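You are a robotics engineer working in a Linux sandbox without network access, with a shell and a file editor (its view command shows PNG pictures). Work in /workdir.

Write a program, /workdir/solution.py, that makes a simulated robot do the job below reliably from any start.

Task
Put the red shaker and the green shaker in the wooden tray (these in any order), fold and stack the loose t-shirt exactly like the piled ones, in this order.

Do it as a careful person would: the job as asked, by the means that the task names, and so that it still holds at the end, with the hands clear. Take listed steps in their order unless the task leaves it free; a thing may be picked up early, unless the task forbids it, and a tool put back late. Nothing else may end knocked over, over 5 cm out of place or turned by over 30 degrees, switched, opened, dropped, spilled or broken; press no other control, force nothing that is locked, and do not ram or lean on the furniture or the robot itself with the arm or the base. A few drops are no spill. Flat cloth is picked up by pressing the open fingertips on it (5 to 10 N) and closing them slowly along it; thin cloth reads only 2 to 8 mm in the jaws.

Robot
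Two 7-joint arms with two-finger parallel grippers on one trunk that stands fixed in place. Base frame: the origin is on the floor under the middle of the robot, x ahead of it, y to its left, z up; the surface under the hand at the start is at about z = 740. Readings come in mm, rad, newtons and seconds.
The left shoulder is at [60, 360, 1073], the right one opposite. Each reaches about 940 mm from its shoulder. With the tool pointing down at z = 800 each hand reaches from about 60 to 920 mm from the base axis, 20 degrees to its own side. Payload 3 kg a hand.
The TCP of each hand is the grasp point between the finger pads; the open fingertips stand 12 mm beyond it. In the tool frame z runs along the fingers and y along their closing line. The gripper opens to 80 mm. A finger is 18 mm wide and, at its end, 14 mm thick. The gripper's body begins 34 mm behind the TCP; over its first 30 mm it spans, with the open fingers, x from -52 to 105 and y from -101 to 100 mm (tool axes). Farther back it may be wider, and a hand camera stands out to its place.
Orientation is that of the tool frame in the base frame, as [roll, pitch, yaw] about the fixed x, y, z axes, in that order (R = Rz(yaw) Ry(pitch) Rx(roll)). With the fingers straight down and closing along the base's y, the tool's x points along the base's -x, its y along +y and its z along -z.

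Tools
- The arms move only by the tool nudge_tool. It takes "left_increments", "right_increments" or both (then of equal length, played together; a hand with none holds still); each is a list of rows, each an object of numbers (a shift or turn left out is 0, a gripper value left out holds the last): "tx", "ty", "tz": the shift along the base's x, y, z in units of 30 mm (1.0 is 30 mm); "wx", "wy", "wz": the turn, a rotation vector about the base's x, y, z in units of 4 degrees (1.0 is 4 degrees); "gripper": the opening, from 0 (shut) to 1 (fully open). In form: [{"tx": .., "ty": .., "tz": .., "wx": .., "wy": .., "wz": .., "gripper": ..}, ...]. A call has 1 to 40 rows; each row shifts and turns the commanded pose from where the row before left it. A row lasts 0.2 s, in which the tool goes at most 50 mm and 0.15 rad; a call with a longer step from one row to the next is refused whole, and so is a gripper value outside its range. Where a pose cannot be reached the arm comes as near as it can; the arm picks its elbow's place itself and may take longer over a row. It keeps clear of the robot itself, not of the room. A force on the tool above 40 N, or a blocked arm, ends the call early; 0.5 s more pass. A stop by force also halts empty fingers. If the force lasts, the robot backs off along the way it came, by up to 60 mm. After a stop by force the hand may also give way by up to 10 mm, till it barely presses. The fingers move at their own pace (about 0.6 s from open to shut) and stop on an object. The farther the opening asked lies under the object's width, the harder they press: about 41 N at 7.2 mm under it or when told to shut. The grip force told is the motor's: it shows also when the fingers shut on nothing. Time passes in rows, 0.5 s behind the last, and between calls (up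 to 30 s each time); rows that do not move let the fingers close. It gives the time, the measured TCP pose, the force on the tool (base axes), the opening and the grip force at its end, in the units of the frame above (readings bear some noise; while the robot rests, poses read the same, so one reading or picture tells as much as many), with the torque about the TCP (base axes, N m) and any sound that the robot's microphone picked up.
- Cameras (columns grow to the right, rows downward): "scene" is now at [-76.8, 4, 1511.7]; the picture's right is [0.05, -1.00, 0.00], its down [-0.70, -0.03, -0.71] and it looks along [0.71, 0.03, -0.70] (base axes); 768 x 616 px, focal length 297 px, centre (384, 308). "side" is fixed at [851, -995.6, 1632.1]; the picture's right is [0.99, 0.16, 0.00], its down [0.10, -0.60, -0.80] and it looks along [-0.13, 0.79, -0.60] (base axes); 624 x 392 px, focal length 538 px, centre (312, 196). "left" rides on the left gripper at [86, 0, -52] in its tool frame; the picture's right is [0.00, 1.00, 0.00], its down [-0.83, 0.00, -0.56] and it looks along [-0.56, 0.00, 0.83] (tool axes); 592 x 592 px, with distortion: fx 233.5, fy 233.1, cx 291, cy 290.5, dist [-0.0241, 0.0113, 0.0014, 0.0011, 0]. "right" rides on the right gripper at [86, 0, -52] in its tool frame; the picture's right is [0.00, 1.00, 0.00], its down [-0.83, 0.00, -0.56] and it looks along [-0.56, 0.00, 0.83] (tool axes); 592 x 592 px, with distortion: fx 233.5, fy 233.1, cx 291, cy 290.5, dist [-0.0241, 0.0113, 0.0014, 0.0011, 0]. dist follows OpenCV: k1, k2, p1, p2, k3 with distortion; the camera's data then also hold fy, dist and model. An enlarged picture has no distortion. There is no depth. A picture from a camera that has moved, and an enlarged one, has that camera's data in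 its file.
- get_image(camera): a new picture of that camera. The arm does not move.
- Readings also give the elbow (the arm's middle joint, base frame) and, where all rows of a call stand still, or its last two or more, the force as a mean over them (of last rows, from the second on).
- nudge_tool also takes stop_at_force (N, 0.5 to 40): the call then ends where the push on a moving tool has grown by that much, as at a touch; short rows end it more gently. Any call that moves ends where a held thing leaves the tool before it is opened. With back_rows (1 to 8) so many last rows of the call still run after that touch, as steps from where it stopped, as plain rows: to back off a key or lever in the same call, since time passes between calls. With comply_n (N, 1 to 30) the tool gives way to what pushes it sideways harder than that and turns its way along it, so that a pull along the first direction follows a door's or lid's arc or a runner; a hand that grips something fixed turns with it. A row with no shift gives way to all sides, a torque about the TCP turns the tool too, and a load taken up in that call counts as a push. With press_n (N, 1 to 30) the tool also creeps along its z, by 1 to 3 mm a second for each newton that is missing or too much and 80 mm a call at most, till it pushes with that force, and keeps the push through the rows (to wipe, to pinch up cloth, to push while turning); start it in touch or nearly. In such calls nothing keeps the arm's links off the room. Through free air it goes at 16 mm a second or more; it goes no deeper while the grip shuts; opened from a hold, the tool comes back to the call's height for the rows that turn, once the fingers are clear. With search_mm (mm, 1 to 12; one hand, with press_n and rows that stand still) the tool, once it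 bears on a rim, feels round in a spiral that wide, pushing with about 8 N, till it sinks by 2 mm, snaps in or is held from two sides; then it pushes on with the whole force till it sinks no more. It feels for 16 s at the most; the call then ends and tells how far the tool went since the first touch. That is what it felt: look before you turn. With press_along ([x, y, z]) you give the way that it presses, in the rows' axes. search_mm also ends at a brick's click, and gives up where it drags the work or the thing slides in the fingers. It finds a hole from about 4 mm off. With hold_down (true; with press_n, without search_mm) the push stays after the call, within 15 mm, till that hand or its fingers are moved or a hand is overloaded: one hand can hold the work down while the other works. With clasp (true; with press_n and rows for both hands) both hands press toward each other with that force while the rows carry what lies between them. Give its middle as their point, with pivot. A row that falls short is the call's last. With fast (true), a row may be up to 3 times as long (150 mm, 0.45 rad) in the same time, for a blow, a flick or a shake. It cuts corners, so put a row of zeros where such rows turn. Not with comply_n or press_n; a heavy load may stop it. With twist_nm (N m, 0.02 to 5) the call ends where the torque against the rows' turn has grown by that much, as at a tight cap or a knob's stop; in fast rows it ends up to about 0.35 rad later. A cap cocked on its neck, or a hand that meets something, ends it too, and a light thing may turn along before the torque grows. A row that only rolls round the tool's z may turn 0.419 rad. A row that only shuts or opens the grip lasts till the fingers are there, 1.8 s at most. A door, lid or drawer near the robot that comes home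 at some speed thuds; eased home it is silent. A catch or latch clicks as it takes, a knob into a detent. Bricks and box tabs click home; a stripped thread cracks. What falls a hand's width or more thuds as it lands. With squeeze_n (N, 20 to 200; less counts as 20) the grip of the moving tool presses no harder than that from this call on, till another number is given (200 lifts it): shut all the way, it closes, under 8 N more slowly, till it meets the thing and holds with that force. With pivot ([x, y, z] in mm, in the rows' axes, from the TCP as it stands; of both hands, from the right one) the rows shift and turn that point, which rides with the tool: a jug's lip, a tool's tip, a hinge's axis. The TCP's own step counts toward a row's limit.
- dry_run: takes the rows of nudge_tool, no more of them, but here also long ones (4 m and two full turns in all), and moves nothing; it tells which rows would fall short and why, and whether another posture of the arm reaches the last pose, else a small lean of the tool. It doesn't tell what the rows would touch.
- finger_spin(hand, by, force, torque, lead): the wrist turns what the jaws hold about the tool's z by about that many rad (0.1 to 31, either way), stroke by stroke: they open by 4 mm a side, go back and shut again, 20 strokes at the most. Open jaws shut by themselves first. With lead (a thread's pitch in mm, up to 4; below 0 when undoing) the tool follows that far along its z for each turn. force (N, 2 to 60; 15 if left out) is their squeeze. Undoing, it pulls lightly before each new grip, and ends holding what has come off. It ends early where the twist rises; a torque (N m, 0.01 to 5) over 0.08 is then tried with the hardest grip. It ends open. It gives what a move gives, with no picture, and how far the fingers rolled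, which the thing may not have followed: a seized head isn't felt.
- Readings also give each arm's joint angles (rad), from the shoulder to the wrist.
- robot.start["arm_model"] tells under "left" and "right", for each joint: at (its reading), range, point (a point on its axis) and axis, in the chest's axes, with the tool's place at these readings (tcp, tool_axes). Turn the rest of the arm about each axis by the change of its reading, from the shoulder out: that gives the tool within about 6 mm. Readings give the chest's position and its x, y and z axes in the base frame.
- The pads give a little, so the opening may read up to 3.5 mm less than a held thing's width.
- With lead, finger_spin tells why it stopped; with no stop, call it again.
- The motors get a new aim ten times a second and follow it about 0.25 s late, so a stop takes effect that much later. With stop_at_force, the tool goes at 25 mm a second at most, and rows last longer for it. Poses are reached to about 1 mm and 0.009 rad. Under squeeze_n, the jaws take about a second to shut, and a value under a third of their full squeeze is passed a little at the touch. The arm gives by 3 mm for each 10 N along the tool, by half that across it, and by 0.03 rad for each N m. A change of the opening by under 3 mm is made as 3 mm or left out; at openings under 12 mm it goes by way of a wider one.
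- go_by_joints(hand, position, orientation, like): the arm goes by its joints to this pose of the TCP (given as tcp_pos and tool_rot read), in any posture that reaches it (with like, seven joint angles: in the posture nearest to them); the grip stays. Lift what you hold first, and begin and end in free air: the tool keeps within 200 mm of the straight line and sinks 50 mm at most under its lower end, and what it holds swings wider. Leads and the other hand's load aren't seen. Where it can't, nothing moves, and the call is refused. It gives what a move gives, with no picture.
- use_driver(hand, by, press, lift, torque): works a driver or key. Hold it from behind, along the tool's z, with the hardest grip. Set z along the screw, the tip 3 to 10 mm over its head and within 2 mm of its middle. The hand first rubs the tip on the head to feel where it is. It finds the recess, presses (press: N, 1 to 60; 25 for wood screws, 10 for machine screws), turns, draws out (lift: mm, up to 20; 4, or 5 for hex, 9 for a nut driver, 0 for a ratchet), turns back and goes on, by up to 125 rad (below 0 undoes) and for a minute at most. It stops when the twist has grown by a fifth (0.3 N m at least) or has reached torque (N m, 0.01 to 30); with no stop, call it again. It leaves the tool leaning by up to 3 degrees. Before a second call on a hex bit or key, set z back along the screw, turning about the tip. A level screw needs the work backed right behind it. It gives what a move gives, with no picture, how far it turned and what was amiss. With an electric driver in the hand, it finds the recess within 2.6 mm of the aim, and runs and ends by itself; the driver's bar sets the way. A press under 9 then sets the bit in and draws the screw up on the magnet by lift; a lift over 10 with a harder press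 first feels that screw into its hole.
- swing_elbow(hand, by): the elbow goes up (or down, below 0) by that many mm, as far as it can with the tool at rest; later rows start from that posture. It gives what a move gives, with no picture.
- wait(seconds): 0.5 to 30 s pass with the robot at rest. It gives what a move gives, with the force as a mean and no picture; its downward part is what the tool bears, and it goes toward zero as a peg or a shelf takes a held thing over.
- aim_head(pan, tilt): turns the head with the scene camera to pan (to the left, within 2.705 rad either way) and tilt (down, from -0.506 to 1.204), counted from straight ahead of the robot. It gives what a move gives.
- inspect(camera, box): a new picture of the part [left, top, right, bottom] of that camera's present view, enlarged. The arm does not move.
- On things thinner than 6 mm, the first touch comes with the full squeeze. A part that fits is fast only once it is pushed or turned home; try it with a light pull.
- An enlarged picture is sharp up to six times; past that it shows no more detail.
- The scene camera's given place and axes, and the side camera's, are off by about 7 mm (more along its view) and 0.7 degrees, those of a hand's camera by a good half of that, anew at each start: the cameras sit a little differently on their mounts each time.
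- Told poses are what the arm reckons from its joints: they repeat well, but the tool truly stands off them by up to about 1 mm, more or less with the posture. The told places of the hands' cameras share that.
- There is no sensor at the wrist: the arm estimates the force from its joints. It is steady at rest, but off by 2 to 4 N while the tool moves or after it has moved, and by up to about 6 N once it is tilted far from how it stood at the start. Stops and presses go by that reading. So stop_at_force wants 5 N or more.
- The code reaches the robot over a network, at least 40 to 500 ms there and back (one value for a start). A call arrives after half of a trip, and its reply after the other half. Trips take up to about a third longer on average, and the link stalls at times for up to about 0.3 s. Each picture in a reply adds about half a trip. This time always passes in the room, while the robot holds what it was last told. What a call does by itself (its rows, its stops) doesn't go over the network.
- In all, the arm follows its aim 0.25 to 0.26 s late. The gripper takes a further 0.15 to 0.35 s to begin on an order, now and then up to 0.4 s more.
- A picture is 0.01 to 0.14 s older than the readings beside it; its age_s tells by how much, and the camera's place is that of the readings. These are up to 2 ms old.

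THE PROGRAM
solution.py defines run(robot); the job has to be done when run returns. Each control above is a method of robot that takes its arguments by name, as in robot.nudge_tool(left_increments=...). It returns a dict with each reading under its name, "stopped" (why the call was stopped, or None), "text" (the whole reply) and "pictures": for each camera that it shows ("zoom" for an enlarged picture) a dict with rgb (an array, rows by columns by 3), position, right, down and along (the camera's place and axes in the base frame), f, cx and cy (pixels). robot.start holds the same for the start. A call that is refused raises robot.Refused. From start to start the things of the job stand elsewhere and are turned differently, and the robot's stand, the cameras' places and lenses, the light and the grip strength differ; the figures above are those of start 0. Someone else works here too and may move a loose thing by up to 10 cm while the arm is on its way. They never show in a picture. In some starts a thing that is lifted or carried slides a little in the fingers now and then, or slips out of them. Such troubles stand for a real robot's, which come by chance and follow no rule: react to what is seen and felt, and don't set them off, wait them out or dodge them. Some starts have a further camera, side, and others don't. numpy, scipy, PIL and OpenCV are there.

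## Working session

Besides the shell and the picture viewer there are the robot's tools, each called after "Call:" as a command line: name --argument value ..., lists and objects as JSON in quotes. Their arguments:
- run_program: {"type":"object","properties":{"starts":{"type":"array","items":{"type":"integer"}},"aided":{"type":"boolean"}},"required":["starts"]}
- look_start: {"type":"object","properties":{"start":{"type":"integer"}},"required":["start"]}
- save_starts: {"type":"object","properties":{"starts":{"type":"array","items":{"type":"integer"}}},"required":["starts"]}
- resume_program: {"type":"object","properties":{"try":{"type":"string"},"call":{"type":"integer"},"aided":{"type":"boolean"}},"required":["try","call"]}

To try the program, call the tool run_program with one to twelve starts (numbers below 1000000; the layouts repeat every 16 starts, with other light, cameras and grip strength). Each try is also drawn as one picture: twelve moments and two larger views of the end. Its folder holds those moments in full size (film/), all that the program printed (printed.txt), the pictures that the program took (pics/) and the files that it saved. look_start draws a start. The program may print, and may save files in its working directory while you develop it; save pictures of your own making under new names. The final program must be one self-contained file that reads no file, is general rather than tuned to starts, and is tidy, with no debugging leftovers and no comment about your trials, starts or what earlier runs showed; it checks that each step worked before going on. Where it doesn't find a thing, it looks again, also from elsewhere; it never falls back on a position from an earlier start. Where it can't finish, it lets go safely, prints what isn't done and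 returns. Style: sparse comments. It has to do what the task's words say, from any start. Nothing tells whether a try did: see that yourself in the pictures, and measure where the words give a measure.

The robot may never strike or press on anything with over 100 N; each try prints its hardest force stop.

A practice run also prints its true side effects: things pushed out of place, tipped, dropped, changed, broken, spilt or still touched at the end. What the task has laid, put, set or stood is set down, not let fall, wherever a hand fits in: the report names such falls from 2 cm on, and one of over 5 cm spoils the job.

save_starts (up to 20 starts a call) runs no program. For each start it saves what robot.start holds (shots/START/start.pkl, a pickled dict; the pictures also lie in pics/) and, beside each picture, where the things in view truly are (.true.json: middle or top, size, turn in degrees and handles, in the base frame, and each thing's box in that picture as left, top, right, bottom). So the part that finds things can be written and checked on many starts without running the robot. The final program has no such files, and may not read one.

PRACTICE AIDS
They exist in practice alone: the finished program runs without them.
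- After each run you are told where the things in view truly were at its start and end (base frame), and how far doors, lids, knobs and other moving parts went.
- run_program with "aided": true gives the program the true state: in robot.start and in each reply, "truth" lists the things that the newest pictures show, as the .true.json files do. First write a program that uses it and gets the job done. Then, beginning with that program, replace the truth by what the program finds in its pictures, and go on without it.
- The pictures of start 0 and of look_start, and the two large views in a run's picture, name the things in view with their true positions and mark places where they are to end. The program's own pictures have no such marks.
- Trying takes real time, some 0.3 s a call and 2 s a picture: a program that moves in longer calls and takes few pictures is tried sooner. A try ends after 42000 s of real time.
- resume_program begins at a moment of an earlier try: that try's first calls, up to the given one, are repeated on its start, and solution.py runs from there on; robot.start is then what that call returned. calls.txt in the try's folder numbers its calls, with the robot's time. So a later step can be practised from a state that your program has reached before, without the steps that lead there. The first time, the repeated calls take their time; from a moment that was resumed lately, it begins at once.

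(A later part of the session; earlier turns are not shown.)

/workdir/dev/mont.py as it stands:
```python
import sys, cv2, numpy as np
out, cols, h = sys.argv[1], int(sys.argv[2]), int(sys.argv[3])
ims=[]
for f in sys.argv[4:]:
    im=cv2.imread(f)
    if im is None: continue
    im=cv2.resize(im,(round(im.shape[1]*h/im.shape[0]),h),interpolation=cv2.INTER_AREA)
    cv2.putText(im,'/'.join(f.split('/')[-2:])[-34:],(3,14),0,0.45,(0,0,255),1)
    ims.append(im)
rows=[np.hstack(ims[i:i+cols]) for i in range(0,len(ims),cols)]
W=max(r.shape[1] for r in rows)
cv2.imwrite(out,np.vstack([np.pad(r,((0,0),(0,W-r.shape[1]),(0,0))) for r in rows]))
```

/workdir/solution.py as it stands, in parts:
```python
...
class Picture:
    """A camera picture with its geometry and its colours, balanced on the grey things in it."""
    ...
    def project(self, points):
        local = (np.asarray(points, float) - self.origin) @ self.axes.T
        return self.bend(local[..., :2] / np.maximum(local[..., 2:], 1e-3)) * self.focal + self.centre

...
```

```bash
cd /workdir; cat src/c_bench.py src/z_dev.py dev/e5.py
```

```text
# ---------------------------------------------------------------- the work place

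TABLE_THICKNESS, SILL_ROOM = 25.0, 65.0


class Bench:
    """The table and what is on it, as the robot has seen and felt it."""

    def __init__(self, robot):
        self.arms = Arms(robot)
        CLOCK[0] = self.arms  # DEV
        self.table = 740.0
        self.touch = {}
        self.middle = self.front = self.back = self.clear = None

    def parked(self, hand):
        return pose((330.0, 600.0 * SIDE[hand]), self.table + 380)

    def park(self):
        arms = self.arms
        if any(np.abs(arms.aim[h] - self.parked(h)).max() > 0.01 for h in HANDS):
            low = [h for h in HANDS if arms.aim[h][2] < self.table + 170]
            rise = [{h: shifted(arms.aim[h], z=self.table + 170 - arms.aim[h][2]) for h in low}] if low else []
            arms.play(*rise, {**{h: self.parked(h) for h in HANDS}, 'grip': dict.fromkeys(HANDS, FULL_OPENING)})

    def overview(self):
        """An enlarged head-camera picture of the working part of the table."""
        corners = [[*(self.middle + [dx, dy]), self.table] for dx in (-230, 400) for dy in (-400, 520)]
        return self.arms.picture('scene', self.head_view.box_round(corners))

    def garments(self, picture):
        """The pile, which shows a print and is compact, and the loose shirt."""
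        cloth = [b for b in picture.blobs(picture.colour('yellow'), self.table + 35, 100)
                 if 18000 < b.area < 250000 and b.share_around(picture.colour('grey')) > 0.4]
        printed = [b for b in cloth if b.solidity > 0.75 and b.share_inside(picture.colour('print')) > 0.03]
        pile = max(printed, key=lambda b: b.solidity, default=None)
        loose = max((b for b in cloth if b is not pile), key=lambda b: b.area, default=None)
        return pile, loose

    def survey(self):
        """Turns the head to the work, calibrates the cameras, maps the free table and feels its height."""
        arms = self.arms
        self.park()
        for pan in (None, 0.0, 0.5, -0.5):
            if pan is not None:
                arms.note(arms.robot.aim_head(pan=pan, tilt=0.8))
            pile, loose = self.garments(arms.picture('scene', [150, 150, 618, 470]))
            if pile and loose:
                break
        else:
            raise Trouble('the pile and the loose t-shirt were not found')
        self.middle = (pile.centre + loose.centre) / 2
        arms.note(arms.robot.aim_head(pan=angle_of(self.middle + 100), tilt=0.8))
        self.head_view = arms.picture('scene')
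        views = [('scene', self.overview())]
        for dx, dy, z, yaw, lean_x, lean_y in ((-90, 250, 250, 0, 0, 0), (-110, 230, 270, -0.7, -0.35, 0),
                                               (-30, 240, 210, -1.4, 0, 0.35), (30, 260, 260, -2.8, 0.3, 0)):
            arms.play({h: pose(self.middle + [dx, dy * SIDE[h]], self.table + z, yaw * SIDE[h],
                               (lean_x, lean_y * SIDE[h])) for h in HANDS}, {'rows': 1})
            views += [(h, arms.picture(h)) for h in HANDS]
        arms.mounts = calibrate(views, Grid(self.middle - [320, 620], self.middle + [480, 780], 2.0), self.table)
        for name, picture in views:
            picture.origin, picture.axes = picture.corrected(arms.mounts.get(name, np.zeros(6)))
        self.views = views
        self.find_edges(views[0][1])
        self.map_table(views[0][1])

    def find_edges(self, picture):
        """The table's near edge, and how far the hands may go towards the wall and its sill."""
        grid = Grid(self.middle - [330, 100], self.middle + [620, 350], 2.0)
        x = grid.xy[:, 0, 0]
        floor = grid.sample(picture, picture.colour('brown'), self.table).mean(1) > 0.5
        foot = x[floor & (x < self.middle[0])].max(initial=x[0])
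        self.front = foot + (foot - picture.origin[0]) * TABLE_THICKNESS / (picture.origin[2] - self.table)
        light = cv2.GaussianBlur(grid.sample(picture, picture.light, self.table), (0, 0), 1.5)
        step = np.median(np.gradient(light, axis=0), 1)
        step = np.abs(step - ndimage.median_filter(step, 21)) * (x > self.front + 480) * (x < self.front + 680)
        self.back = x[np.argmax(step > 0.6 * step.max())] - SILL_ROOM
        log('front', self.front, 'back', self.back)  # DEV

    def map_table(self, picture):
        """How far each place of the table lies from things and edges."""
        grid = self.grid = Grid(self.middle - [330, 520], self.middle + [520, 720], 3.0)
        grey = grid.sample(picture, picture.colour('grey'), self.table) > 0.5
        light = cv2.GaussianBlur(grid.sample(picture, picture.light, self.table), (0, 0), 1.2)
        smooth = np.hypot(*np.gradient(light)) < 0.045
        labels, _ = ndimage.label(ndimage.binary_opening(grey & smooth, iterations=4))
        near = np.linalg.norm(grid.xy - self.middle, axis=-1) < 200
        bare = labels == np.bincount(labels[near & (labels > 0)]).argmax()
        specks, _ = ndimage.label(~bare)
        bare |= np.bincount(specks.ravel())[specks] < 80
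        self.bare = bare
        self.clear = ndimage.distance_transform_edt(bare) * grid.cell
        cv2.imwrite('bare.png', bare[::-1, ::-1].astype(np.uint8) * 255)  # DEV

    def free_spot(self, hands, wanted):
        """A bare place near the wanted one that these hands reach."""
        xy = self.grid.xy
        beyond = np.max([np.linalg.norm(xy - self.arms.shoulder[h][:2], axis=-1) for h in hands], 0) - 750
        score = np.minimum(self.clear, 95) - 0.1 * np.linalg.norm(xy - wanted, axis=-1) - 2 * np.maximum(beyond, 0)
        return xy[np.unravel_index(score.argmax(), score.shape)]

    def feel_table(self, hand):
        """The told height at which this hand's open fingertips just touch the table."""
        arms = self.arms
        xy = self.free_spot([hand], self.middle + [-60, 100 * SIDE[hand]])
        level = self.table + FINGERTIP
        arms.play({hand: pose(xy, level + 150), OTHER[hand]: self.parked(OTHER[hand]), 'grip': {hand: 30}},
                  {hand: pose(xy, level + 14)}, {'rows': 1})
        if arms.play({hand: pose(xy, level - 20), 'speed': 12}, stop_at_force=8):
                self.touch[hand] = arms.aim[hand][2]
        arms.play({hand: pose(xy, level + 150)})

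    def leant(self, hand, p, most=0.4, slack=10.0):
        """The pose, leant away from the shoulder as far as the reach asks for."""
        outward = heading(self.arms.bearing(hand, p))
        for lean in np.arange(0, most + 0.01, 0.025):
            q = np.append(p[:4], p[4:] + lean * outward)
            if self.arms.slack(hand, q) >= slack:
                break
        return q


class ShakerStep:
    def __init__(self, bench):
        self.bench, self.arms = bench, bench.arms
        self.tray = None

    def look(self):
        """Where the shakers are, from the head or else from above with either hand."""
        bench, arms = self.bench, self.arms
        bench.park()
        eggs, tray = {}, None
        for camera, spot in (('scene', None), ('right', (60, -120)), ('left', (60, 200)), ('right', (120, -260))):
            if spot is None:
                picture = bench.overview()
                bench.map_table(picture)
            else:
                above = bench.leant(camera, pose(bench.middle + spot, bench.table + 300))
                arms.play({camera: above, OTHER[camera]: bench.parked(OTHER[camera])})
                picture = arms.picture(camera)
            tray = tray or find_tray(picture, bench.table)
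            for colour in ('red', 'green'):
                blob = find_egg(picture, colour, bench.table)
                if blob is not None and colour not in eggs:
                    eggs[colour] = blob.centre
            if tray and len(eggs) == 2:
                break
        self.tray = tray or self.tray
        if self.tray is None:
            raise Trouble('the tray was not found')
        return eggs

    def run(self):
        """Gives the shakers that are not in the tray at the end."""
        for attempt in range(11):
            eggs = self.look()
            inside = [c for c, xy in eggs.items() if self.tray.room(xy) > -8]
            outside = sorted(set(eggs) - set(inside), key=lambda c: np.linalg.norm(eggs[c] - self.tray.centre))
            log('eggs', eggs, 'tray', self.tray.centre, self.tray.angle, 'inside', inside)  # DEV
            if not outside or attempt == 10:
                return [c for c in ('red', 'green') if c not in inside]
            self.move(outside[0], eggs[outside[0]], inside[0] if inside else None, eggs)

    def move(self, colour, xy, inside, eggs):
        bench, arms = self.bench, self.arms
        filler = min(HANDS, key=lambda h: np.linalg.norm(self.tray.centre - arms.shoulder[h][:2]))
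        grasp = pose(xy, bench.table + EGG_RADIUS)
        direct = arms.slack(filler, grasp) > -25 or arms.slack(filler, grasp) > arms.slack(OTHER[filler], grasp)
        hand = filler if direct else OTHER[filler]
        other = eggs[inside] if inside else None
        releases = egg_releases(bench, filler, self.tray, other)
        if not releases:
            raise Trouble('the tray is out of reach')
        if not self.pick(hand, colour, xy, releases[0][3] if direct else 0.0):
            return
        if direct:
            for release in self.aim_at_tray(hand, releases[0], inside, other)[:6]:
                if not self.holding(hand) or self.set_down(hand, release):
                    return
        for _ in range(3):
            if self.holding(hand):
                spot = bench.free_spot(HANDS, (xy + self.tray.centre) / 2)
                yaw = arms.yaw_near(hand, spot, 0.0, 0.0)
                self.set_down(hand, pose(spot, bench.table + EGG_RADIUS + EGG_GRIP_ABOVE + 1, yaw))
                xy = bench.middle - [100, 0]

    def holding(self, hand):
        return 30 < self.arms.opening(hand) < 58

    def pick(self, hand, colour, xy, yaw):
        bench, arms = self.bench, self.arms
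        above = bench.leant(hand, pose(xy, bench.table + 150))
        arms.play({hand: above, OTHER[hand]: bench.parked(OTHER[hand]), 'grip': {hand: FULL_OPENING}})
        grasp = None
        for _ in range(5):
            blob = find_egg(arms.picture(hand), colour, bench.table, xy)
            if blob is None:
                return False
            seen, axis = fit_egg(blob)
            settled = grasp is not None and np.linalg.norm(seen - xy) < 8 and abs(wrap(axis - yaw, math.pi)) < 0.3
            xy, yaw = seen, arms.yaw_near(hand, seen, axis, yaw)
            grasp = bench.leant(hand, pose(xy, bench.table + EGG_RADIUS + EGG_GRIP_ABOVE, yaw))
            if xy[0] + rotation(grasp).apply(HAND_HULL)[:, 0].max() > bench.back:
                yaw = grasp[3] = arms.yaw_near(hand, seen, axis, 0.0)
            grasp[:3] = np.append(xy, blob.z) - EGG_GRIP_ABOVE * rotation(grasp).apply([0, 0, 1])
            grasp[2] = max(grasp[2], bench.table + 15 + 46 * abs(rotation(grasp).apply([0, 1, 0])[2]))
            log('egg', colour, xy, axis, grasp)  # DEV
            if settled:
                break
            arms.play({hand: shifted(grasp, z=95)})
        arms.play({hand: shifted(grasp, z=45), 'grip': {hand: 64}}, {hand: grasp, 'speed': 70})
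        if not arms.arrived(hand, grasp, 8):
            return False
        arms.play({'grip': {hand: 0}}, {'rows': 2}, squeeze_n=25)
        log('gripped', arms.opening(hand), arms.state[hand + '_finger_force'])  # DEV
        if not self.holding(hand):
            arms.play({'grip': {hand: 64}})
            return False
        arms.play({hand: shifted(grasp, z=30), 'speed': 80}, {hand: shifted(grasp, z=85), 'speed': 150})
        return self.holding(hand)

    def aim_at_tray(self, hand, release, inside, other):
        """Carries the shaker to the tray and looks again where there is room in it."""
        bench, arms = self.bench, self.arms
        outward = arms.bearing(hand, release)
        camera_up = abs(release[3] - outward) > 1.8
        view = pose(self.tray.centre - (135 if camera_up else 60) * heading(outward), bench.table + 135,
                    outward - camera_up * SIDE[hand] * 3.0, camera_up * 0.5 * heading(outward))
        arms.play({hand: bench.leant(hand, view), 'speed': 200})
        if not self.holding(hand):
            return []
        picture = arms.picture(hand)
        tray = find_tray(picture, bench.table, self.tray.centre)
        if tray is None or np.abs(tray.half - self.tray.half).max() > 5:
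            log('tray not seen well from the hand')  # DEV
            arms.play({hand: shifted(arms.aim[hand], (-120, 0), 30), 'speed': 200})
            tray = find_tray(arms.picture(hand), bench.table, self.tray.centre)
        if tray is not None and np.abs(tray.half - self.tray.half).max() < 5:
            self.tray = tray
        blob = inside and find_egg(picture, inside, bench.table + TRAY_WALL, self.tray.centre)
        log('tray', self.tray.centre, self.tray.angle, self.tray.half, 'other', blob.centre if blob else other)  # DEV
        return egg_releases(bench, hand, self.tray, blob.centre if blob else other)

    def set_down(self, hand, release):
        """Opens the fingers only where the shaker is down; gives whether it let go."""
        arms = self.arms
        over = shifted(release, z=self.bench.table + 95 - release[2])
        way = [{hand: over, 'speed': 200}, {hand: shifted(release, z=42), 'speed': 80}]
        if not arms.feasible(*way, {hand: release}):
            return False
        if not arms.play(*way) and self.holding(hand):
            arms.play({hand: release}, stop_at_force=7)
        log('release', release, 'at', arms.aim[hand] - release, arms.force(hand), arms.opening(hand))  # DEV
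        down = arms.arrived(hand, release, 9)
        if down:
            arms.play({'grip': {hand: arms.opening(hand) + 9}}, {'rows': 2}, squeeze_n=200)
        arms.play({hand: shifted(arms.aim[hand], z=45), 'speed': 70}, {hand: over})
        return down

np.set_printoptions(precision=2, suppress=True, linewidth=200)  # DEV
LOG = []  # DEV
CLOCK = [None, time.time(), 0]  # DEV
def log(*a):  # DEV
    t = CLOCK[0].state['t'] if CLOCK[0] else 0  # DEV
    with open('log.txt', 'a') as f: print('[%.1f|%d]' % (t, time.time() - CLOCK[1]), *a, file=f)  # DEV
def keep(arms, data, camera):  # DEV
    CLOCK[2] += 1  # DEV
    name = 'p%02d' % CLOCK[2]  # DEV
    cv2.imwrite(name + '.jpg', data['rgb'][..., ::-1], [cv2.IMWRITE_JPEG_QUALITY, 90])  # DEV
    pickle.dump((data, {k: v for k, v in arms.state.items() if k not in ('pictures', 'text', 'arm_model')}, camera, arms.mounts.get(camera)), open(name + '.pkl', 'wb'))  # DEV
    log(name, camera, truth_shirt(arms))  # DEV
def truth_shirt(arms):  # DEV
    for t in arms.state.get('truth') or []:  # DEV
        if t['name'] == 'yellow t-shirt': return {k: (np.array(v).astype(int).tolist() if k != 'lies_open' else v) for k, v in t.items() if k in ('own_corners', 'neck', 'lies_open', 'top_z')}  # DEV
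def run(robot):
    b = Bench(robot)
    b.survey()
    for h in HANDS: b.feel_table(h)
    log(b.touch)
    log('left over', ShakerStep(b).run())
```

```bash
cd /workdir; cat src/b_shakers.py src/a2_calib.py
```

```text
# ---------------------------------------------------------------- shakers

EGG_RADIUS, EGG_HALF_LENGTH, EGG_GRIP_ABOVE = 21.0, 27.5, 4.0
TRAY_HEIGHT, TRAY_WALL = 35.0, 5.0
BALL = np.array([[math.cos(a), math.sin(a) * math.cos(b), math.sin(a) * math.sin(b)]
                 for a in np.linspace(0, math.pi, 17) for b in np.linspace(0, 2 * math.pi, 24, endpoint=False)])


def find_egg(picture, colour, table, near=None):
    """The patch of that colour which has a shaker's size and does not lie on cloth."""
    best, best_cost = None, 1.0
    yellow = picture.colour('yellow')
    for blob in picture.blobs(picture.colour(colour), table + EGG_RADIUS):
        slant = -unit(np.append(blob.centre, blob.z) - picture.origin)[2]
        size = blob.area * slant / (math.pi * EGG_RADIUS * (EGG_RADIUS + EGG_HALF_LENGTH) / 2)
        if not (0.3 < size < 1.6 and blob.whole and slant > 0.4) or blob.share_around(yellow) > 0.5:
            continue
        on_table = blob.share_around(picture.colour('grey') | picture.colour('brown') | yellow)
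        cost = abs(math.log(size)) * 0.6 + 2 * (1 - blob.solidity) + (1 - on_table)
        if near is not None:
            cost += max(0.0, np.linalg.norm(blob.centre - near) - 130) / 200
        if cost < best_cost:
            best, best_cost = blob, cost
    return best


def fit_egg(blob):
    """The middle of a lying egg's thickest part and the direction of its long axis."""
    def model(v):
        points = BALL * [EGG_HALF_LENGTH, EGG_RADIUS, EGG_RADIUS] * v[3]
        points[:, 0] += v[4] * (np.abs(points[:, 0]) / EGG_HALF_LENGTH - 1)
        return placed(points, v[:2], v[2], blob.z)

    v, _ = min((blob.fit(model, [*blob.centre, a, 1.0, 0.0]) for a in (0.0, 1.05, 2.1)), key=lambda r: r[1])
    return v[:2] - 0.5 * np.clip(v[4], -4, 4) * heading(v[2]), v[2]


class Tray:
    def __init__(self, blob, table):
        corner = 14.0
        arcs = np.array([heading(a) for a in np.linspace(0.01, 2 * math.pi + 0.01, 32, endpoint=False)])

        def model(v):
            rings = [np.sign(arcs) * (v[3:5] - corner - inset) + corner * arcs for inset in (0.0, 4.0)]
            points = [np.column_stack([r, np.full(len(r), z)]) for r, z in zip(rings, (TRAY_HEIGHT, 0.0))]
            return placed(np.vstack(points), v[:2], v[2], table)

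        centre, sides, degrees = cv2.minAreaRect(blob.outline.astype(np.float32))
        v, self.misfit = blob.fit(model, [*centre, math.radians(degrees), sides[0] / 2, sides[1] / 2])
        self.centre, self.angle, self.half = v[:2], v[2], v[3:5]
        if self.half[0] < self.half[1]:
            self.angle, self.half = self.angle + math.pi / 2, self.half[::-1]

    def room(self, points):
        """How far points lie inside the walls."""
        return (self.half - TRAY_WALL - np.abs(relative(points, self.centre, self.angle))).min(-1)


def find_tray(picture, table, near=None):
    grey, brown = picture.colour('grey'), picture.colour('brown')
    mask = brown | picture.colour('red') | picture.colour('green')
    mask = cv2.morphologyEx(mask.astype(np.uint8), cv2.MORPH_CLOSE, np.ones((5, 5), np.uint8))
    trays = []
    for blob in picture.blobs(mask, table + TRAY_HEIGHT, least=100):
        if not (9000 < blob.area < 36000 and blob.solidity > 0.8 and blob.whole):
            continue
        if near is not None and np.linalg.norm(blob.centre - near) > 220:
            continue
        if blob.share_inside(brown) > 0.45 and blob.share_around(grey) > 0.55:
            trays.append(Tray(blob, table))
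    trays = [t for t in trays if t.misfit < 5 and t.half[1] > 35]
    return min(trays, key=lambda t: t.misfit, default=None)


def egg_releases(bench, hand, tray, other):
    """Poses for setting an egg down in the tray, those first that leave it and the fingers most room."""
    arms = bench.arms
    ring = np.array([heading(a) for a in np.linspace(0, 2 * math.pi, 16, endpoint=False)])
    fingers = [(u, s * v) for u in (-13, 0, 13) for v in (24, 41) for s in (-1, 1)]
    footprint = np.vstack([ring * [EGG_HALF_LENGTH, EGG_RADIUS], fingers])
    grid = np.stack(np.meshgrid(np.arange(-48, 49, 3.0), np.arange(-30, 31, 3.0)), -1).reshape(-1, 2)
    offsets = placed(grid, np.zeros(2), tray.angle)
    outward = arms.bearing(hand, tray.centre)
    farther = offsets @ heading(outward)
    options = []
    for way in outward + np.radians(np.arange(-90, 91, 7.5)):
        points = tray.centre + offsets[:, None] + placed(footprint, np.zeros(2), way)
        room = tray.room(points).min(1)
        if other is None:
            score = np.minimum(room, 5) + 0.12 * np.abs(grid[:, 0]) + 0.06 * farther
        else:
            apart = np.linalg.norm(points - other, axis=-1).min(1) - EGG_RADIUS - 3
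            score = np.minimum(np.minimum(room, 6), 0.5 * apart + 2) + 0.02 * (room + apart)
        for degrees, camera_up in ((0, False), (8, False), (15, False), (20, True), (25, True), (30, True), (35, True)):
            if degrees and abs(way - outward) > 1.1 or camera_up and SIDE[hand] * (outward - way) > 0.14:
                continue
            lean = math.radians(degrees)
            resting = TRAY_WALL + math.hypot(EGG_RADIUS * math.cos(lean), EGG_HALF_LENGTH * math.sin(lean))
            p = pose(tray.centre - EGG_GRIP_ABOVE * math.sin(lean) * heading(way), 0.0,
                     way - camera_up * SIDE[hand] * math.pi, lean * heading(way))
            hull = rotation(p).apply(HAND_HULL)
            p[2] = bench.table + max(resting + 2 + EGG_GRIP_ABOVE * math.cos(lean), TRAY_HEIGHT + 3 - hull[:, 2].min())
            possible = (arms.slack(hand, p) - farther > 4) & (p[0] + offsets[:, 0] + hull[:, 0].max() < bench.back)
            value = np.where(possible, score - 3 * lean - 0.5 * abs(way - outward), -np.inf)
            if value.max() > -12:
                options.append((value.max(), shifted(p, offsets[value.argmax()])))
    return [p for _, p in sorted(options, key=lambda o: -o[0])]


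# ---------------------------------------------------------------- camera calibration

class Grid:
    """A map of a level surface, x along its rows' index and y along its columns'."""

    def __init__(self, low, high, cell):
        self.low, self.cell = np.asarray(low, float), cell
        self.shape = tuple(np.ceil((np.asarray(high) - low) / cell).astype(int))
        self.xy = self.place(np.stack(np.indices(self.shape), -1))

    def place(self, index):
        return self.low + np.asarray(index) * self.cell

    def index(self, xy):
        return (np.asarray(xy)[..., :2] - self.low) / self.cell

    def points(self, z):
        return np.dstack([self.xy, np.full(self.shape, z)])

    def sample(self, picture, image, z):
        pixels = picture.project(self.points(z)).astype(np.float32)
        return cv2.remap(image.astype(np.float32), pixels[..., 0], pixels[..., 1], cv2.INTER_LINEAR)

    def at(self, image, xy, outside=0.0):
        index = np.moveaxis(self.index(xy), -1, 0)
        return ndimage.map_coordinates(image, index, np.float32, order=1, cval=outside)

    def fill(self, polygon):
        corners = np.round(self.index(polygon)[:, ::-1] * 16).astype(np.int32)
        return cv2.fillPoly(np.zeros(self.shape, np.uint8), [corners], 1, shift=4) > 0


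def texture_map(picture, grid, z, on_hand):
    """The picture's fine texture seen from above, and where it can be trusted."""
    usable = np.ones(picture.light.shape, np.float32)
    if on_hand:
        usable[int(picture.centre[1] + 0.22 * picture.focal[1]):] = 0
    away = grid.points(z) - picture.origin
    steep = -away[..., 2] > 0.5 * np.linalg.norm(away, axis=-1)
    valid = (grid.sample(picture, usable, z) > 0.99) & steep & (away @ picture.axes[2] > 50)
    light = grid.sample(picture, picture.light, z)
    fine = cv2.GaussianBlur(light, (0, 0), 0.8) - cv2.GaussianBlur(light, (0, 0), 4)
    return fine, cv2.erode(valid.astype(np.uint8), np.ones((31, 31), np.uint8), borderValue=0)


def matches(grid, first, second, half=12, search=22):
    """Places of the same small patches in two texture maps."""
    (a, valid_a), (b, valid_b) = first, second
    both = valid_a & valid_b
    rim = half + search + 1
    both[:rim] = both[-rim:] = both[:, :rim] = both[:, -rim:] = 0
    corners = cv2.goodFeaturesToTrack(np.tanh(a * 25), 70, 0.02, 14, mask=both, blockSize=9)
    pairs = []
    for j, i in [] if corners is None else corners[:, 0].astype(int):
        patch = a[i - half:i + half + 1, j - half:j + half + 1]
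        area = b[i - rim + 1:i + rim, j - rim + 1:j + rim]
        score = cv2.matchTemplate(area, patch, cv2.TM_CCOEFF_NORMED)
        k, m = np.unravel_index(score.argmax(), score.shape)
        if score[k, m] < 0.7 or not (0 < k < 2 * search and 0 < m < 2 * search):
            continue
        lines = score[k - 1:k + 2, m], score[k, m - 1:m + 2]
        fraction = [0.5 * (s[0] - s[2]) / min(s[0] - 2 * s[1] + s[2], -1e-6) for s in lines]
        pairs.append([grid.place([i, j]), grid.place(np.array([i + k, j + m]) - search + fraction)])
    return np.array(pairs).reshape(-1, 2, 2)


def calibrate(views, grid, table):
    """Each camera's mounting error (mm and rad, in its own axes), from rays that have to meet."""
    names = sorted({name for name, _ in views})
    maps = [texture_map(p, grid, table, name in HANDS) for name, p in views]
    which, local = [], []
    for i in range(len(views)):
        for j in range(i):
            for pair in matches(grid, maps[i], maps[j]):
                which.append((i, j))
                local.append([views[k][1].axes @ unit(np.append(xy, table) - views[k][1].origin)
                              for k, xy in zip((i, j), pair)])
    if len(which) < 40:
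        return {}
    which, local = np.array(which), np.array(local)
    spread = np.array([[3.0, 3.0, 4.0, 0.006, 0.006, 0.006] if n in HANDS else [7, 7, 10, 0.012, 0.012, 0.012]
                       for n in names])

    def gaps(v):
        errors = v.reshape(-1, 6) * spread
        frames = [p.corrected(errors[names.index(name)]) for name, p in views]
        origins, axes = np.array([f[0] for f in frames])[which], np.array([f[1] for f in frames])[which]
        rays = np.einsum('nki,nkij->nkj', local, axes)
        hits = origins[..., :2] + rays[..., :2] * (table - origins[..., 2:]) / rays[..., 2:]
        across = np.cross(rays[:, 0], rays[:, 1])
        across /= np.linalg.norm(across, axis=1, keepdims=True)
        return np.sum((origins[:, 0] - origins[:, 1]) * across, 1), hits[:, 0] - hits[:, 1]

    v = np.zeros(spread.size)
    for scale, level in ((6, 0), (3, 0), (1.5, 0), (1, 3), (0.7, 2), (0.7, 1.2), (0.7, 1.2)):
        gap, offset = gaps(v)
        meet = 1 / (1 + (gap / scale) ** 2)
        flat = 1 / (1 + np.sum(offset ** 2, 1) / level ** 2) if level else np.zeros(len(gap))

        def residuals(x):
            gap, offset = gaps(x)
            return np.concatenate([meet * gap / 1.5, (flat[:, None] * offset / 2).ravel(), x])

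        v = optimize.least_squares(residuals, v, max_nfev=4).x
    gap, offset = gaps(v); log('calib', len(gap), 'meet', (np.abs(gap) < 1).sum(), 'flat', (np.linalg.norm(offset, axis=1) < 1.5).sum(), v)  # DEV
    return dict(zip(names, v.reshape(-1, 6) * spread))
```

View /workdir/start0/pics/000_scene.png

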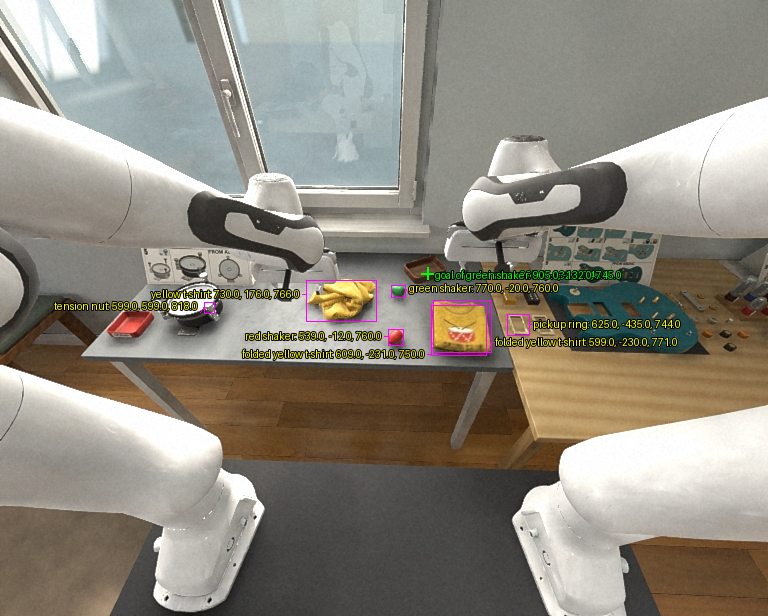

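```bash
cd /workdir; ls runs/003_start0 runs/003_start0/* | head -80; cat runs/003_start0/calls.txt | cut -c1-200; cat dev/e2.py; cat start0/pics/000_scene.json | head -50; python3 - <<'E'
import json
t=json.load(open('/workdir/shots/0/pics/000_scene.true.json'))
for x in (t if isinstance(t,list) else t.get('things',t)):
    if 'shirt' in x['name'] or 'tray' in x['name'] or 'shaker' in x['name'] or 'pile' in x['name']: print(x)
E
```

```text
runs/003_start0/calls.txt
runs/003_start0/d3.pkl
runs/003_start0/d3.png
runs/003_start0/film.png
runs/003_start0/l1.pkl
runs/003_start0/l1.png
runs/003_start0/l3.pkl
runs/003_start0/l3.png
runs/003_start0/printed.txt
runs/003_start0/s1.pkl
runs/003_start0/s1.png
runs/003_start0/s2.pkl
runs/003_start0/s2.png
runs/003_start0/s3.pkl
runs/003_start0/s3.png
runs/003_start0/solution.py

runs/003_start0:
calls.txt
d3.pkl
d3.png
film
film.png
l1.pkl
l1.png
l3.pkl
l3.png
pics
printed.txt
s1.pkl
s1.png
s2.pkl
s2.png
s3.pkl
s3.png
solution.py

runs/003_start0/film:
00_0s.png
01_0s.png
02_7s.png
03_7s.png
04_7s.png
05_16s.png
06_16s.png
07_22s.png
08_22s.png
09_22s.png
10_26s.png
11_26s.png

runs/003_start0/pics:
000_left.json
000_left.png
000_right.json
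000_right.png
000_scene.json
000_scene.png
000_side.json
000_side.png
006_left.json
006_left.png
008_zoom.json
008_zoom.png
011_zoom.json
011_zoom.png
013_zoom.json
013_zoom.png
014_side.json
014_side.png
015_left.json
015_left.png
1 3.0 s nudge_tool
2 6.8 s nudge_tool
3 16.2 s nudge_tool
4 16.3 s get_image
5 18.2 s nudge_tool
6 18.4 s inspect
7 22.1 s nudge_tool
8 22.2 s inspect
9 24.9 s nudge_tool
10 25.0 s inspect
11 25.2 s get_image
12 25.4 s get_image
def shirt(rep):
    for t in rep.get('truth') or []:
        if t['name']=='yellow t-shirt': return {k:v for k,v in t.items() if k!='box'}
def st(b,h): return h,b.pos(h).round(1),b.last[h+'_wrist_force'],b.last[h+'_opening'],b.last[h+'_finger_force'],b.last['t']
def run(robot):
    b = Bot(robot)
    t=time.time()
    b.move(left=dict(p=[760,255,830],R=down(math.pi/2*0)), right=dict(p=[400,-450,1100]))
    b.go('left',[760,255,745],stop_at_force=6); print(st(b,'left'),time.time()-t)
    rep=b.note(robot.nudge_tool(left_increments=[{'gripper':float(g)} for g in np.linspace(0.9,0,10)]+[{}]*3,press_n=7)); print(rep['text'],time.time()-t)
    b.pic('left','l1')
    b.go('left',[740,230,900],step=25); print(st(b,'left'),time.time()-t)
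    b.pic('scene','s1',[250,150,520,400]); print(shirt(b.last))
    b.go('left',[700,200,1150],step=25); print(st(b,'left'),time.time()-t)
    b.pic('scene','s2',[220,120,520,400]); print(shirt(b.last))
    b.go('left',[650,150,1350],step=25); print(st(b,'left'),time.time()-t)
    b.pic('scene','s3',[180,40,540,400]); print(shirt(b.last))
    b.pic('side','d3'); b.pic('left','l3')
    print(time.time()-t)
{"position": [-76.8, 4.0, 1511.7], "right": [0.0462, -0.9989, 0.0], "down": [-0.7035, -0.0325, -0.71], "along": [0.7092, 0.0328, -0.7042], "f": 296.8, "cx": 384.0, "cy": 308.0, "age_s": 0.033}{'name': 'red shaker', 'centre': [539.0, -12.0, 760.0], 'size': [42.0, 42.0, 55.0], 'yaw': 141.0, 'tilt': 97, 'foot_top_z': [736.0, 785.0], 'box': [388, 329, 403, 345]}
{'name': 'shaker tray', 'top': [905.0, -132.0, 745.0], 'size': [140.0, 100.0], 'yaw': -62.0}
{'name': 'green shaker', 'centre': [770.0, -20.0, 760.0], 'size': [42.0, 42.0, 55.0], 'yaw': 61.0, 'tilt': 97, 'foot_top_z': [736.0, 785.0], 'box': [391, 285, 405, 297]}
{'name': 'yellow t-shirt', 'centre': [730.0, 176.0, 766.0], 'corners': [[624.0, 226.0, 745.0], [658.0, 107.0, 771.0], [816.0, 73.0, 747.0], [778.0, 280.0, 748.0]], 'top_z': 813.0, 'own_corners': [[747.0, 167.0, 741.0], [721.0, 229.0, 741.0], [704.0, 268.0, 745.0], [786.0, 95.0, 741.0]], 'lies_open': 0.24, 'neck': [745.0, 290.0, 741.0], 'box': [306, 280, 376, 321]}
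{'name': 'folded yellow t-shirt', 'centre': [599.0, -230.0, 771.0], 'size': [189.0, 229.0, 21.0], 'yaw': -94.0, 'tilt': 0, 'foot_top_z': [761.0, 782.0], 'box': [433, 300, 491, 352]}
{'name': 'folded yellow t-shirt', 'centre': [609.0, -231.0, 750.0], 'size': [189.0, 229.0, 21.0], 'yaw': -97.0, 'tilt': 0, 'foot_top_z': [738.0, 762.0], 'box': [431, 305, 486, 355]}
```

```bash
cd /workdir; cat runs/003_start0/printed.txt | cut -c1-400; python3 dev/mont.py tmp/m.png 3 520 runs/003_start0/{l1,s1,s2,s3,d3,l3}.png
```

```text
stopped stopped in row 2 (left hand): the force on the tool changed by as much as was asked; the commanded pose now lies on the row's line, as far along as the tool got
('left', array([761.3, 254.8, 764.8]), [1.2, 1.4, 4.4], 79.9, 0.0, 6.8) 59.303544759750366
t: 16.2
left_tcp_pos: [761.5, 254.3, 760.8]
left_tool_rot: [-3.136, 0.0, -3.141]
left_wrist_force: [0.7, 0.5, 7.0]
left_mean force: [0.68, 0.46, 6.61]
left_wrist_torque: [-0.21, 0.08, -0.01]
left_opening: 8.1
left_finger_force: 9.7
left_joint angles: [0.105, 0.929, 0.054, 1.477, -0.056, 0.738, 0.178]
left_elbow: [359.9, 324.1, 1196.1]
right_tcp_pos: [400.1, -449.0, 1100.2]
right_tool_rot: [-3.14, 0.0, 3.142]
right_wrist_force: [0.5, 0.1, 1.0]
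right_mean force: [0.43, 0.18, 0.97]
right_wrist_torque: [0.09, 0.05, 0.01]
right_opening: 79.9
right_finger_force: 0.2
right_joint angles: [-0.049, -0.653, -0.18, 2.597, -0.119, 1.192, -0.148]
right_elbow: [-68.2, -369.0, 1373.0]
left joints allow a turn about the tool's z of: [4.189, -2.269]
chest position: [-0.4, -0.2, 1073.0]
chest axes: [[1.0, 0.0, 0.0002], [0.0, 1.0, 0.0001], [-0.0002, -0.0001, 1.0]]
head pan, tilt: [0.045, 0.782] 288.05195331573486
('left', array([737.9, 230.2, 896.3]), [0.2, 1.3, -1.3], 7.8, 8.6, 18.2) 328.43809032440186
{'name': 'yellow t-shirt', 'centre': [719.0, 197.0, 801.0], 'corners': [[614.0, 225.0, 745.0], [746.0, 98.0, 754.0], [830.0, 167.0, 744.0], [699.0, 291.0, 872.0]], 'top_z': 925.0, 'own_corners': [[759.0, 186.0, 741.0], [707.0, 245.0, 741.0], [688.0, 284.0, 748.0], [785.0, 162.0, 742.0]], 'lies_open': 0.18, 'neck': [725.0, 240.0, 867.0]}
('left', array([ 701.1,  200.6, 1149.7]), [1.4, -0.5, -0.5], 7.8, 9.3, 22.1) 409.36349534988403
{'name': 'yellow t-shirt', 'centre': [682.0, 192.0, 1019.0], 'corners': [[584.0, 156.0, 867.0], [728.0, 123.0, 940.0], [757.0, 205.0, 973.0], [655.0, 259.0, 1113.0]], 'top_z': 1178.0, 'own_corners': [[700.0, 156.0, 826.0], [690.0, 200.0, 835.0], [670.0, 243.0, 977.0], [729.0, 210.0, 972.0]], 'lies_open': 0.1, 'neck': [688.0, 210.0, 1120.0]}
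('left', array([ 650.5,  152.3, 1343.8]), [-0.5, 1.7, 1.0], 7.8, 8.8, 24.9) 457.14590644836426
{'name': 'yellow t-shirt', 'centre': [632.0, 144.0, 1214.0], 'corners': [[539.0, 105.0, 1060.0], [679.0, 78.0, 1134.0], [707.0, 158.0, 1169.0], [604.0, 211.0, 1308.0]], 'top_z': 1373.0, 'own_corners': [[651.0, 113.0, 1020.0], [641.0, 156.0, 1030.0], [619.0, 195.0, 1172.0], [679.0, 163.0, 1167.0]], 'lies_open': 0.1, 'neck': [637.0, 162.0, 1314.0]}
471.32927203178406
```

View /workdir/tmp/m.png

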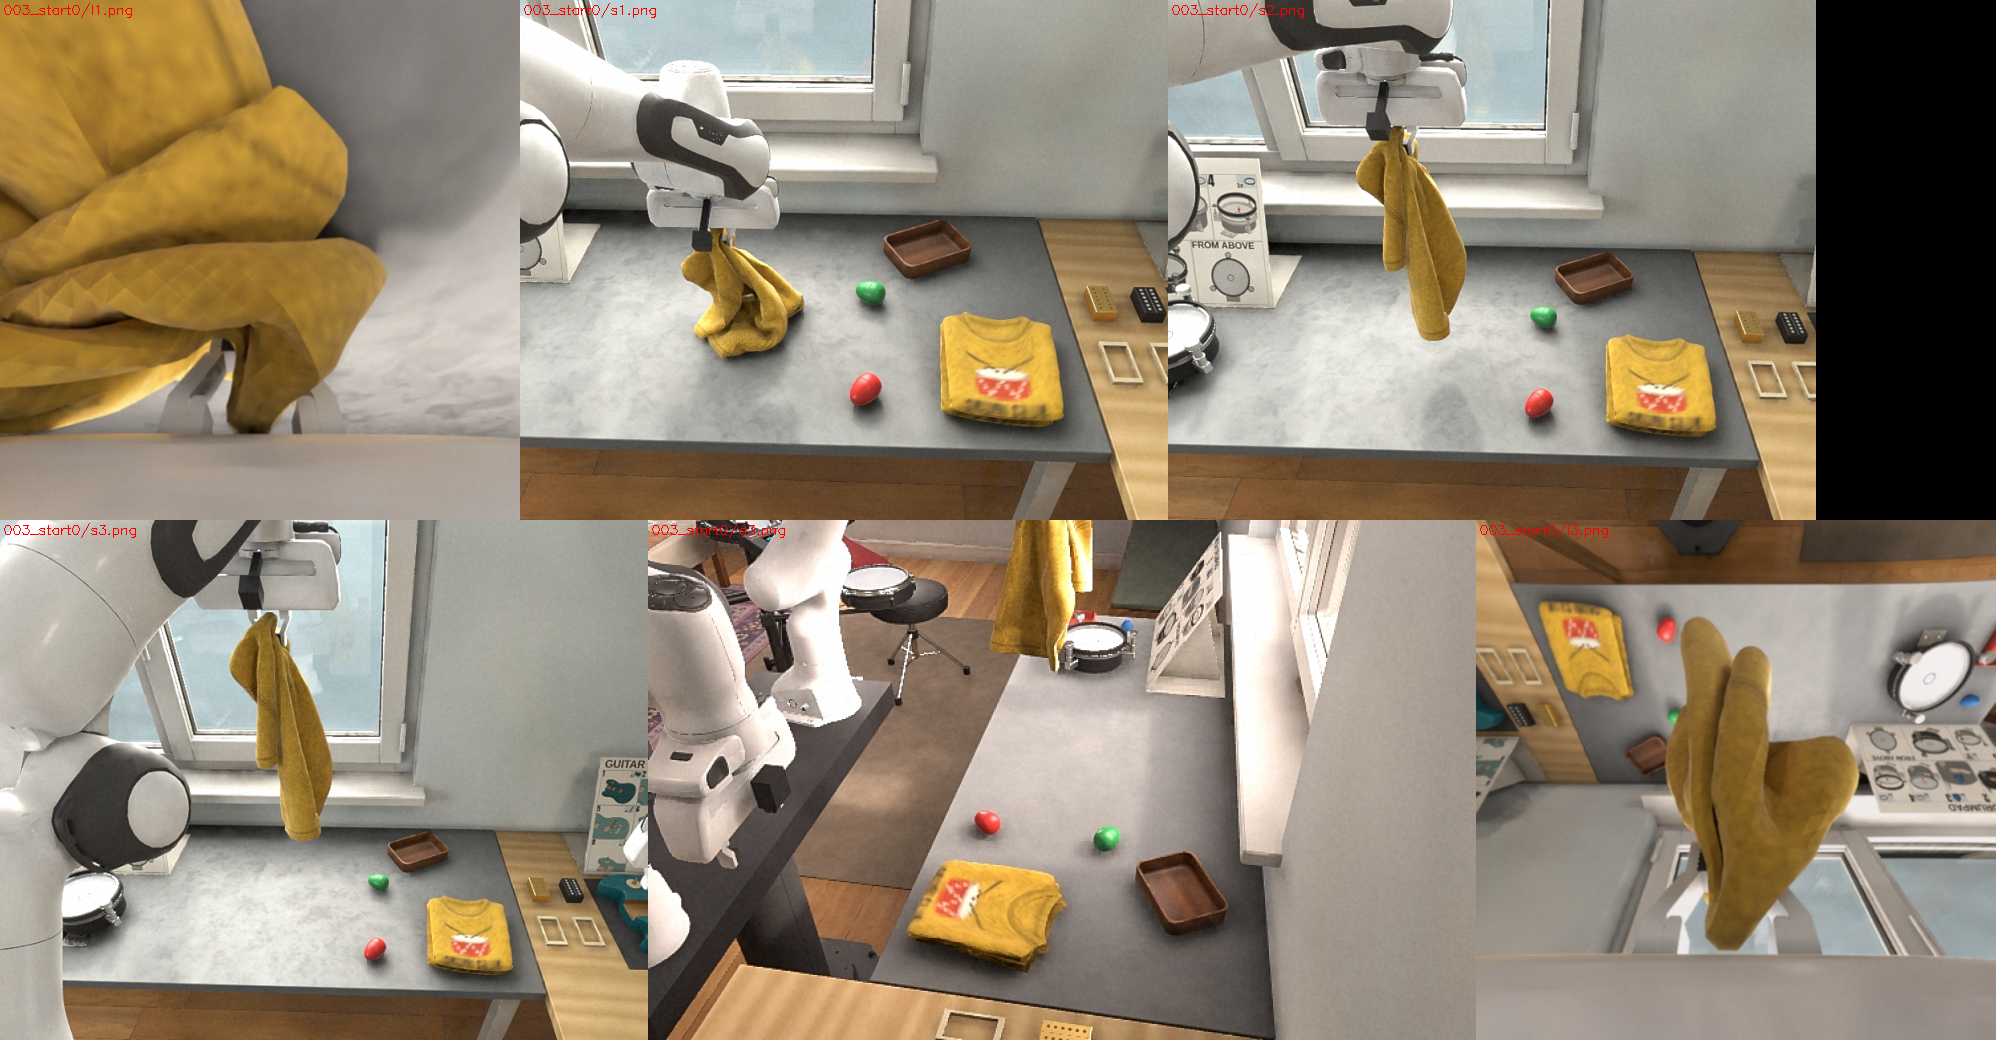

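```bash
cd /workdir; ls runs/006_start12 runs/002_start0; cat runs/006_start12/log.txt | cut -c1-260 | head -30; cat dev/truth.py dev/mont.py
```

```text
runs/002_start0:
calls.txt
d1z.pkl
d1z.png
film
film.png
l1.pkl
l1.png
l1z.pkl
l1z.png
pics
printed.txt
r1.pkl
r1.png
r1z.pkl
r1z.png
s1.pkl
s1.png
s1z.pkl
s1z.png
s2z.pkl
s2z.png
solution.py

runs/006_start12:
bare.png
calls.txt
film
film.png
log.txt
p01.jpg
p01.pkl
p02.jpg
p02.pkl
p03.jpg
p03.pkl
p04.jpg
p04.pkl
p05.jpg
p05.pkl
p06.jpg
p06.pkl
p07.jpg
p07.pkl
p08.jpg
p08.pkl
p09.jpg
p09.pkl
p10.jpg
p10.pkl
p11.jpg
p11.pkl
p12.jpg
p12.pkl
p13.jpg
p13.pkl
p14.jpg
p14.pkl
p15.jpg
p15.pkl
p16.jpg
p16.pkl
p17.jpg
p17.pkl
p18.jpg
p18.pkl
p19.jpg
p19.pkl
p20.jpg
p20.pkl
pics
printed.txt
solution.py
[2.5|7] p01 scene {'top_z': 813, 'own_corners': [[727, 162, 741], [718, 228, 741], [711, 270, 745], [746, 82, 741]], 'lies_open': 0.24, 'neck': [757, 281, 741]}
[4.3|12] p02 scene {'top_z': 813, 'own_corners': [[727, 162, 741], [718, 228, 741], [711, 270, 745], [746, 82, 741]], 'lies_open': 0.24, 'neck': [757, 281, 741]}
[4.3|14] p03 scene {'top_z': 813, 'own_corners': [[727, 162, 741], [718, 228, 741], [711, 270, 745], [746, 82, 741]], 'lies_open': 0.24, 'neck': [757, 281, 741]}
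[8.4|23] p04 left {'top_z': 813, 'own_corners': [[727, 162, 741], [718, 228, 741], [711, 270, 745], [746, 82, 741]], 'lies_open': 0.24, 'neck': [757, 281, 741]}
[8.4|26] p05 right {'top_z': 813, 'own_corners': [[727, 162, 741], [718, 228, 741], [711, 270, 745], [746, 82, 741]], 'lies_open': 0.24, 'neck': [757, 281, 741]}
[11.6|34] p06 left {'top_z': 813, 'own_corners': [[727, 162, 741], [718, 228, 741], [711, 270, 745], [746, 82, 741]], 'lies_open': 0.24, 'neck': [757, 281, 741]}
[11.6|37] p07 right {'top_z': 813, 'own_corners': [[727, 162, 741], [718, 228, 741], [711, 270, 745], [746, 82, 741]], 'lies_open': 0.24, 'neck': [757, 281, 741]}
[14.7|44] p08 left {'top_z': 813, 'own_corners': [[727, 162, 741], [718, 228, 741], [711, 270, 745], [746, 82, 741]], 'lies_open': 0.24, 'neck': [757, 281, 741]}
[14.7|47] p09 right {'top_z': 813, 'own_corners': [[727, 162, 741], [718, 228, 741], [711, 270, 745], [746, 82, 741]], 'lies_open': 0.24, 'neck': [757, 281, 741]}
[18.9|58] p10 left {'top_z': 813, 'own_corners': [[727, 162, 741], [718, 228, 741], [711, 270, 745], [746, 82, 741]], 'lies_open': 0.24, 'neck': [757, 281, 741]}
[18.9|60] p11 right {'top_z': 813, 'own_corners': [[727, 162, 741], [718, 228, 741], [711, 270, 745], [746, 82, 741]], 'lies_open': 0.24, 'neck': [757, 281, 741]}
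[18.9|62] calib 716 meet 437 flat 145 [ 0.68  0.39  1.07 -0.38  0.93 -0.55 -0.45  0.72  0.88  0.81 -0.8  -0.16  0.41  0.16 -0.23  0.09  0.81 -0.81]
[29.9|85] left told [580.61 -74.99 732.     0.     0.     0.  ] found [ 0.99  0.39 20.    0.   -0.   -0.  ] stopped in row 12 (left hand): the force on the tool changed by as much as was asked; the commanded pose now lies on the row's line, as far along as the
[29.9|85] touch left [581.6 -74.6 752.    0.   -0.   -0. ] [2.  1.5 1.7] 1.2
[39.7|110] right told [580.61 -74.99 732.     0.     0.     0.  ] found [ 0.49 -0.51 20.1  -0.   -0.01 -0.  ] stopped in row 12 (right hand): the force on the tool changed by as much as was asked; the commanded pose now lies on the row's line, as far along as 
[39.7|110] touch right [581.1  -75.5  752.1   -0.    -0.01  -0.  ] [0.3 0.8 0.2] 0.8
[41.3|114] {'left': np.float64(752.15), 'right': np.float64(752.1)}
[44.9|125] p12 scene {'top_z': 813, 'own_corners': [[727, 162, 741], [718, 228, 741], [711, 270, 745], [746, 82, 741]], 'lies_open': 0.24, 'neck': [757, 281, 741]}
[44.9|125] eggs {'red': array([560.18,  42.99]), 'green': array([709.85, -71.46])} tray [ 899.73 -129.17] 2.200469598696445 inside []
[49.2|138] p13 right {'top_z': 813, 'own_corners': [[727, 162, 741], [718, 228, 741], [711, 270, 745], [746, 82, 741]], 'lies_open': 0.24, 'neck': [757, 281, 741]}
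[49.2|138] egg green [708.86 -71.54] 1.4681769825767714 [708.86 -71.54 765.     1.47   0.     0.  ]
[52.7|148] p14 right {'top_z': 813, 'own_corners': [[727, 162, 741], [718, 228, 741], [711, 270, 745], [746, 82, 741]], 'lies_open': 0.24, 'neck': [757, 281, 741]}
[52.7|148] egg green [709.15 -72.75] 1.4161096560688344 [709.15 -72.75 765.     1.42   0.     0.  ]
[57.5|160] gripped 40.9 22.4
[62.3|180] p15 right {'top_z': 813, 'own_corners': [[727, 162, 741], [718, 228, 741], [711, 270, 745], [746, 82, 741]], 'lies_open': 0.24, 'neck': [757, 281, 741]}
[62.3|180] tray [ 900.91 -127.85] 2.2108825362649664 [73.2  53.89] other None 6.414251215590728 [ 915.99 -141.43  779.97    3.28    0.61    0.08]
[67.1|195] release at [0. 0. 0. 0. 0. 0.] [0.2 0.6 0.2] 40.9
[76.7|222] p16 scene {'top_z': 813, 'own_corners': [[727, 162, 741], [718, 228, 741], [711, 270, 745], [746, 82, 741]], 'lies_open': 0.24, 'neck': [757, 281, 741]}
[76.7|222] eggs {'red': array([560.29,  43.01]), 'green': array([ 933.07, -136.31])} tray [ 899.73 -128.48] 2.2039991287052896 inside ['green']
[82.1|234] right told [560.29  43.01 890.     0.     0.     0.  ] found [ 0.91 -0.71  3.1   0.    0.    0.  ] None []
import json
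def layout(s):
    T={}
    for c in ['right','left','side','scene']:
        for t in json.load(open(f'/workdir/shots/{s%16}/pics/000_{c}.true.json'))['things']:
            n=t['name']
            if n.startswith('folded'): n='pile_top' if t['centre'][2]>760 else 'pile_low'
            T[n]=t
    return T
import sys, cv2, numpy as np
out, cols, h = sys.argv[1], int(sys.argv[2]), int(sys.argv[3])
ims=[]
for f in sys.argv[4:]:
    im=cv2.imread(f)
    if im is None: continue
    im=cv2.resize(im,(round(im.shape[1]*h/im.shape[0]),h),interpolation=cv2.INTER_AREA)
    cv2.putText(im,'/'.join(f.split('/')[-2:])[-34:],(3,14),0,0.45,(0,0,255),1)
    ims.append(im)
rows=[np.hstack(ims[i:i+cols]) for i in range(0,len(ims),cols)]
W=max(r.shape[1] for r in rows)
cv2.imwrite(out,np.vstack([np.pad(r,((0,0),(0,W-r.shape[1]),(0,0))) for r in rows]))
```

```bash
cd /workdir; cat > dev/t1.py <<'E'
import sys,pickle,cv2,numpy as np
sys.path.insert(0,'/workdir')
from solution import *
out=[]
for f in ['runs/002_start0/l1z.pkl','runs/002_start0/r1z.pkl','runs/002_start0/s2z.pkl','runs/002_start0/d1z.pkl']:
    d=pickle.load(open(f,'rb'))
    if isinstance(d,tuple): d=d[0]
    if 'rgb' not in d: print(d.keys())
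    p=Picture(d); im=p.rgb[...,::-1].copy()
    for n,q in dict(A=(747,167,741),B=(721,229,741),C=(704,268,745),D=(786,95,741),N=(745,290,741)).items():
        u=p.project(q).astype(int); cv2.circle(im,tuple(u),3,(255,0,0),-1); cv2.putText(im,n,tuple(u+5),0,0.6,(255,0,0),2)
    cv2.imwrite('tmp/a%d.png'%len(out),im); out.append('tmp/a%d.png'%len(out))
E
python3 dev/t1.py; python3 dev/mont.py tmp/m.png 2 600 tmp/a[0-3].png
```

```text
(no output)
```

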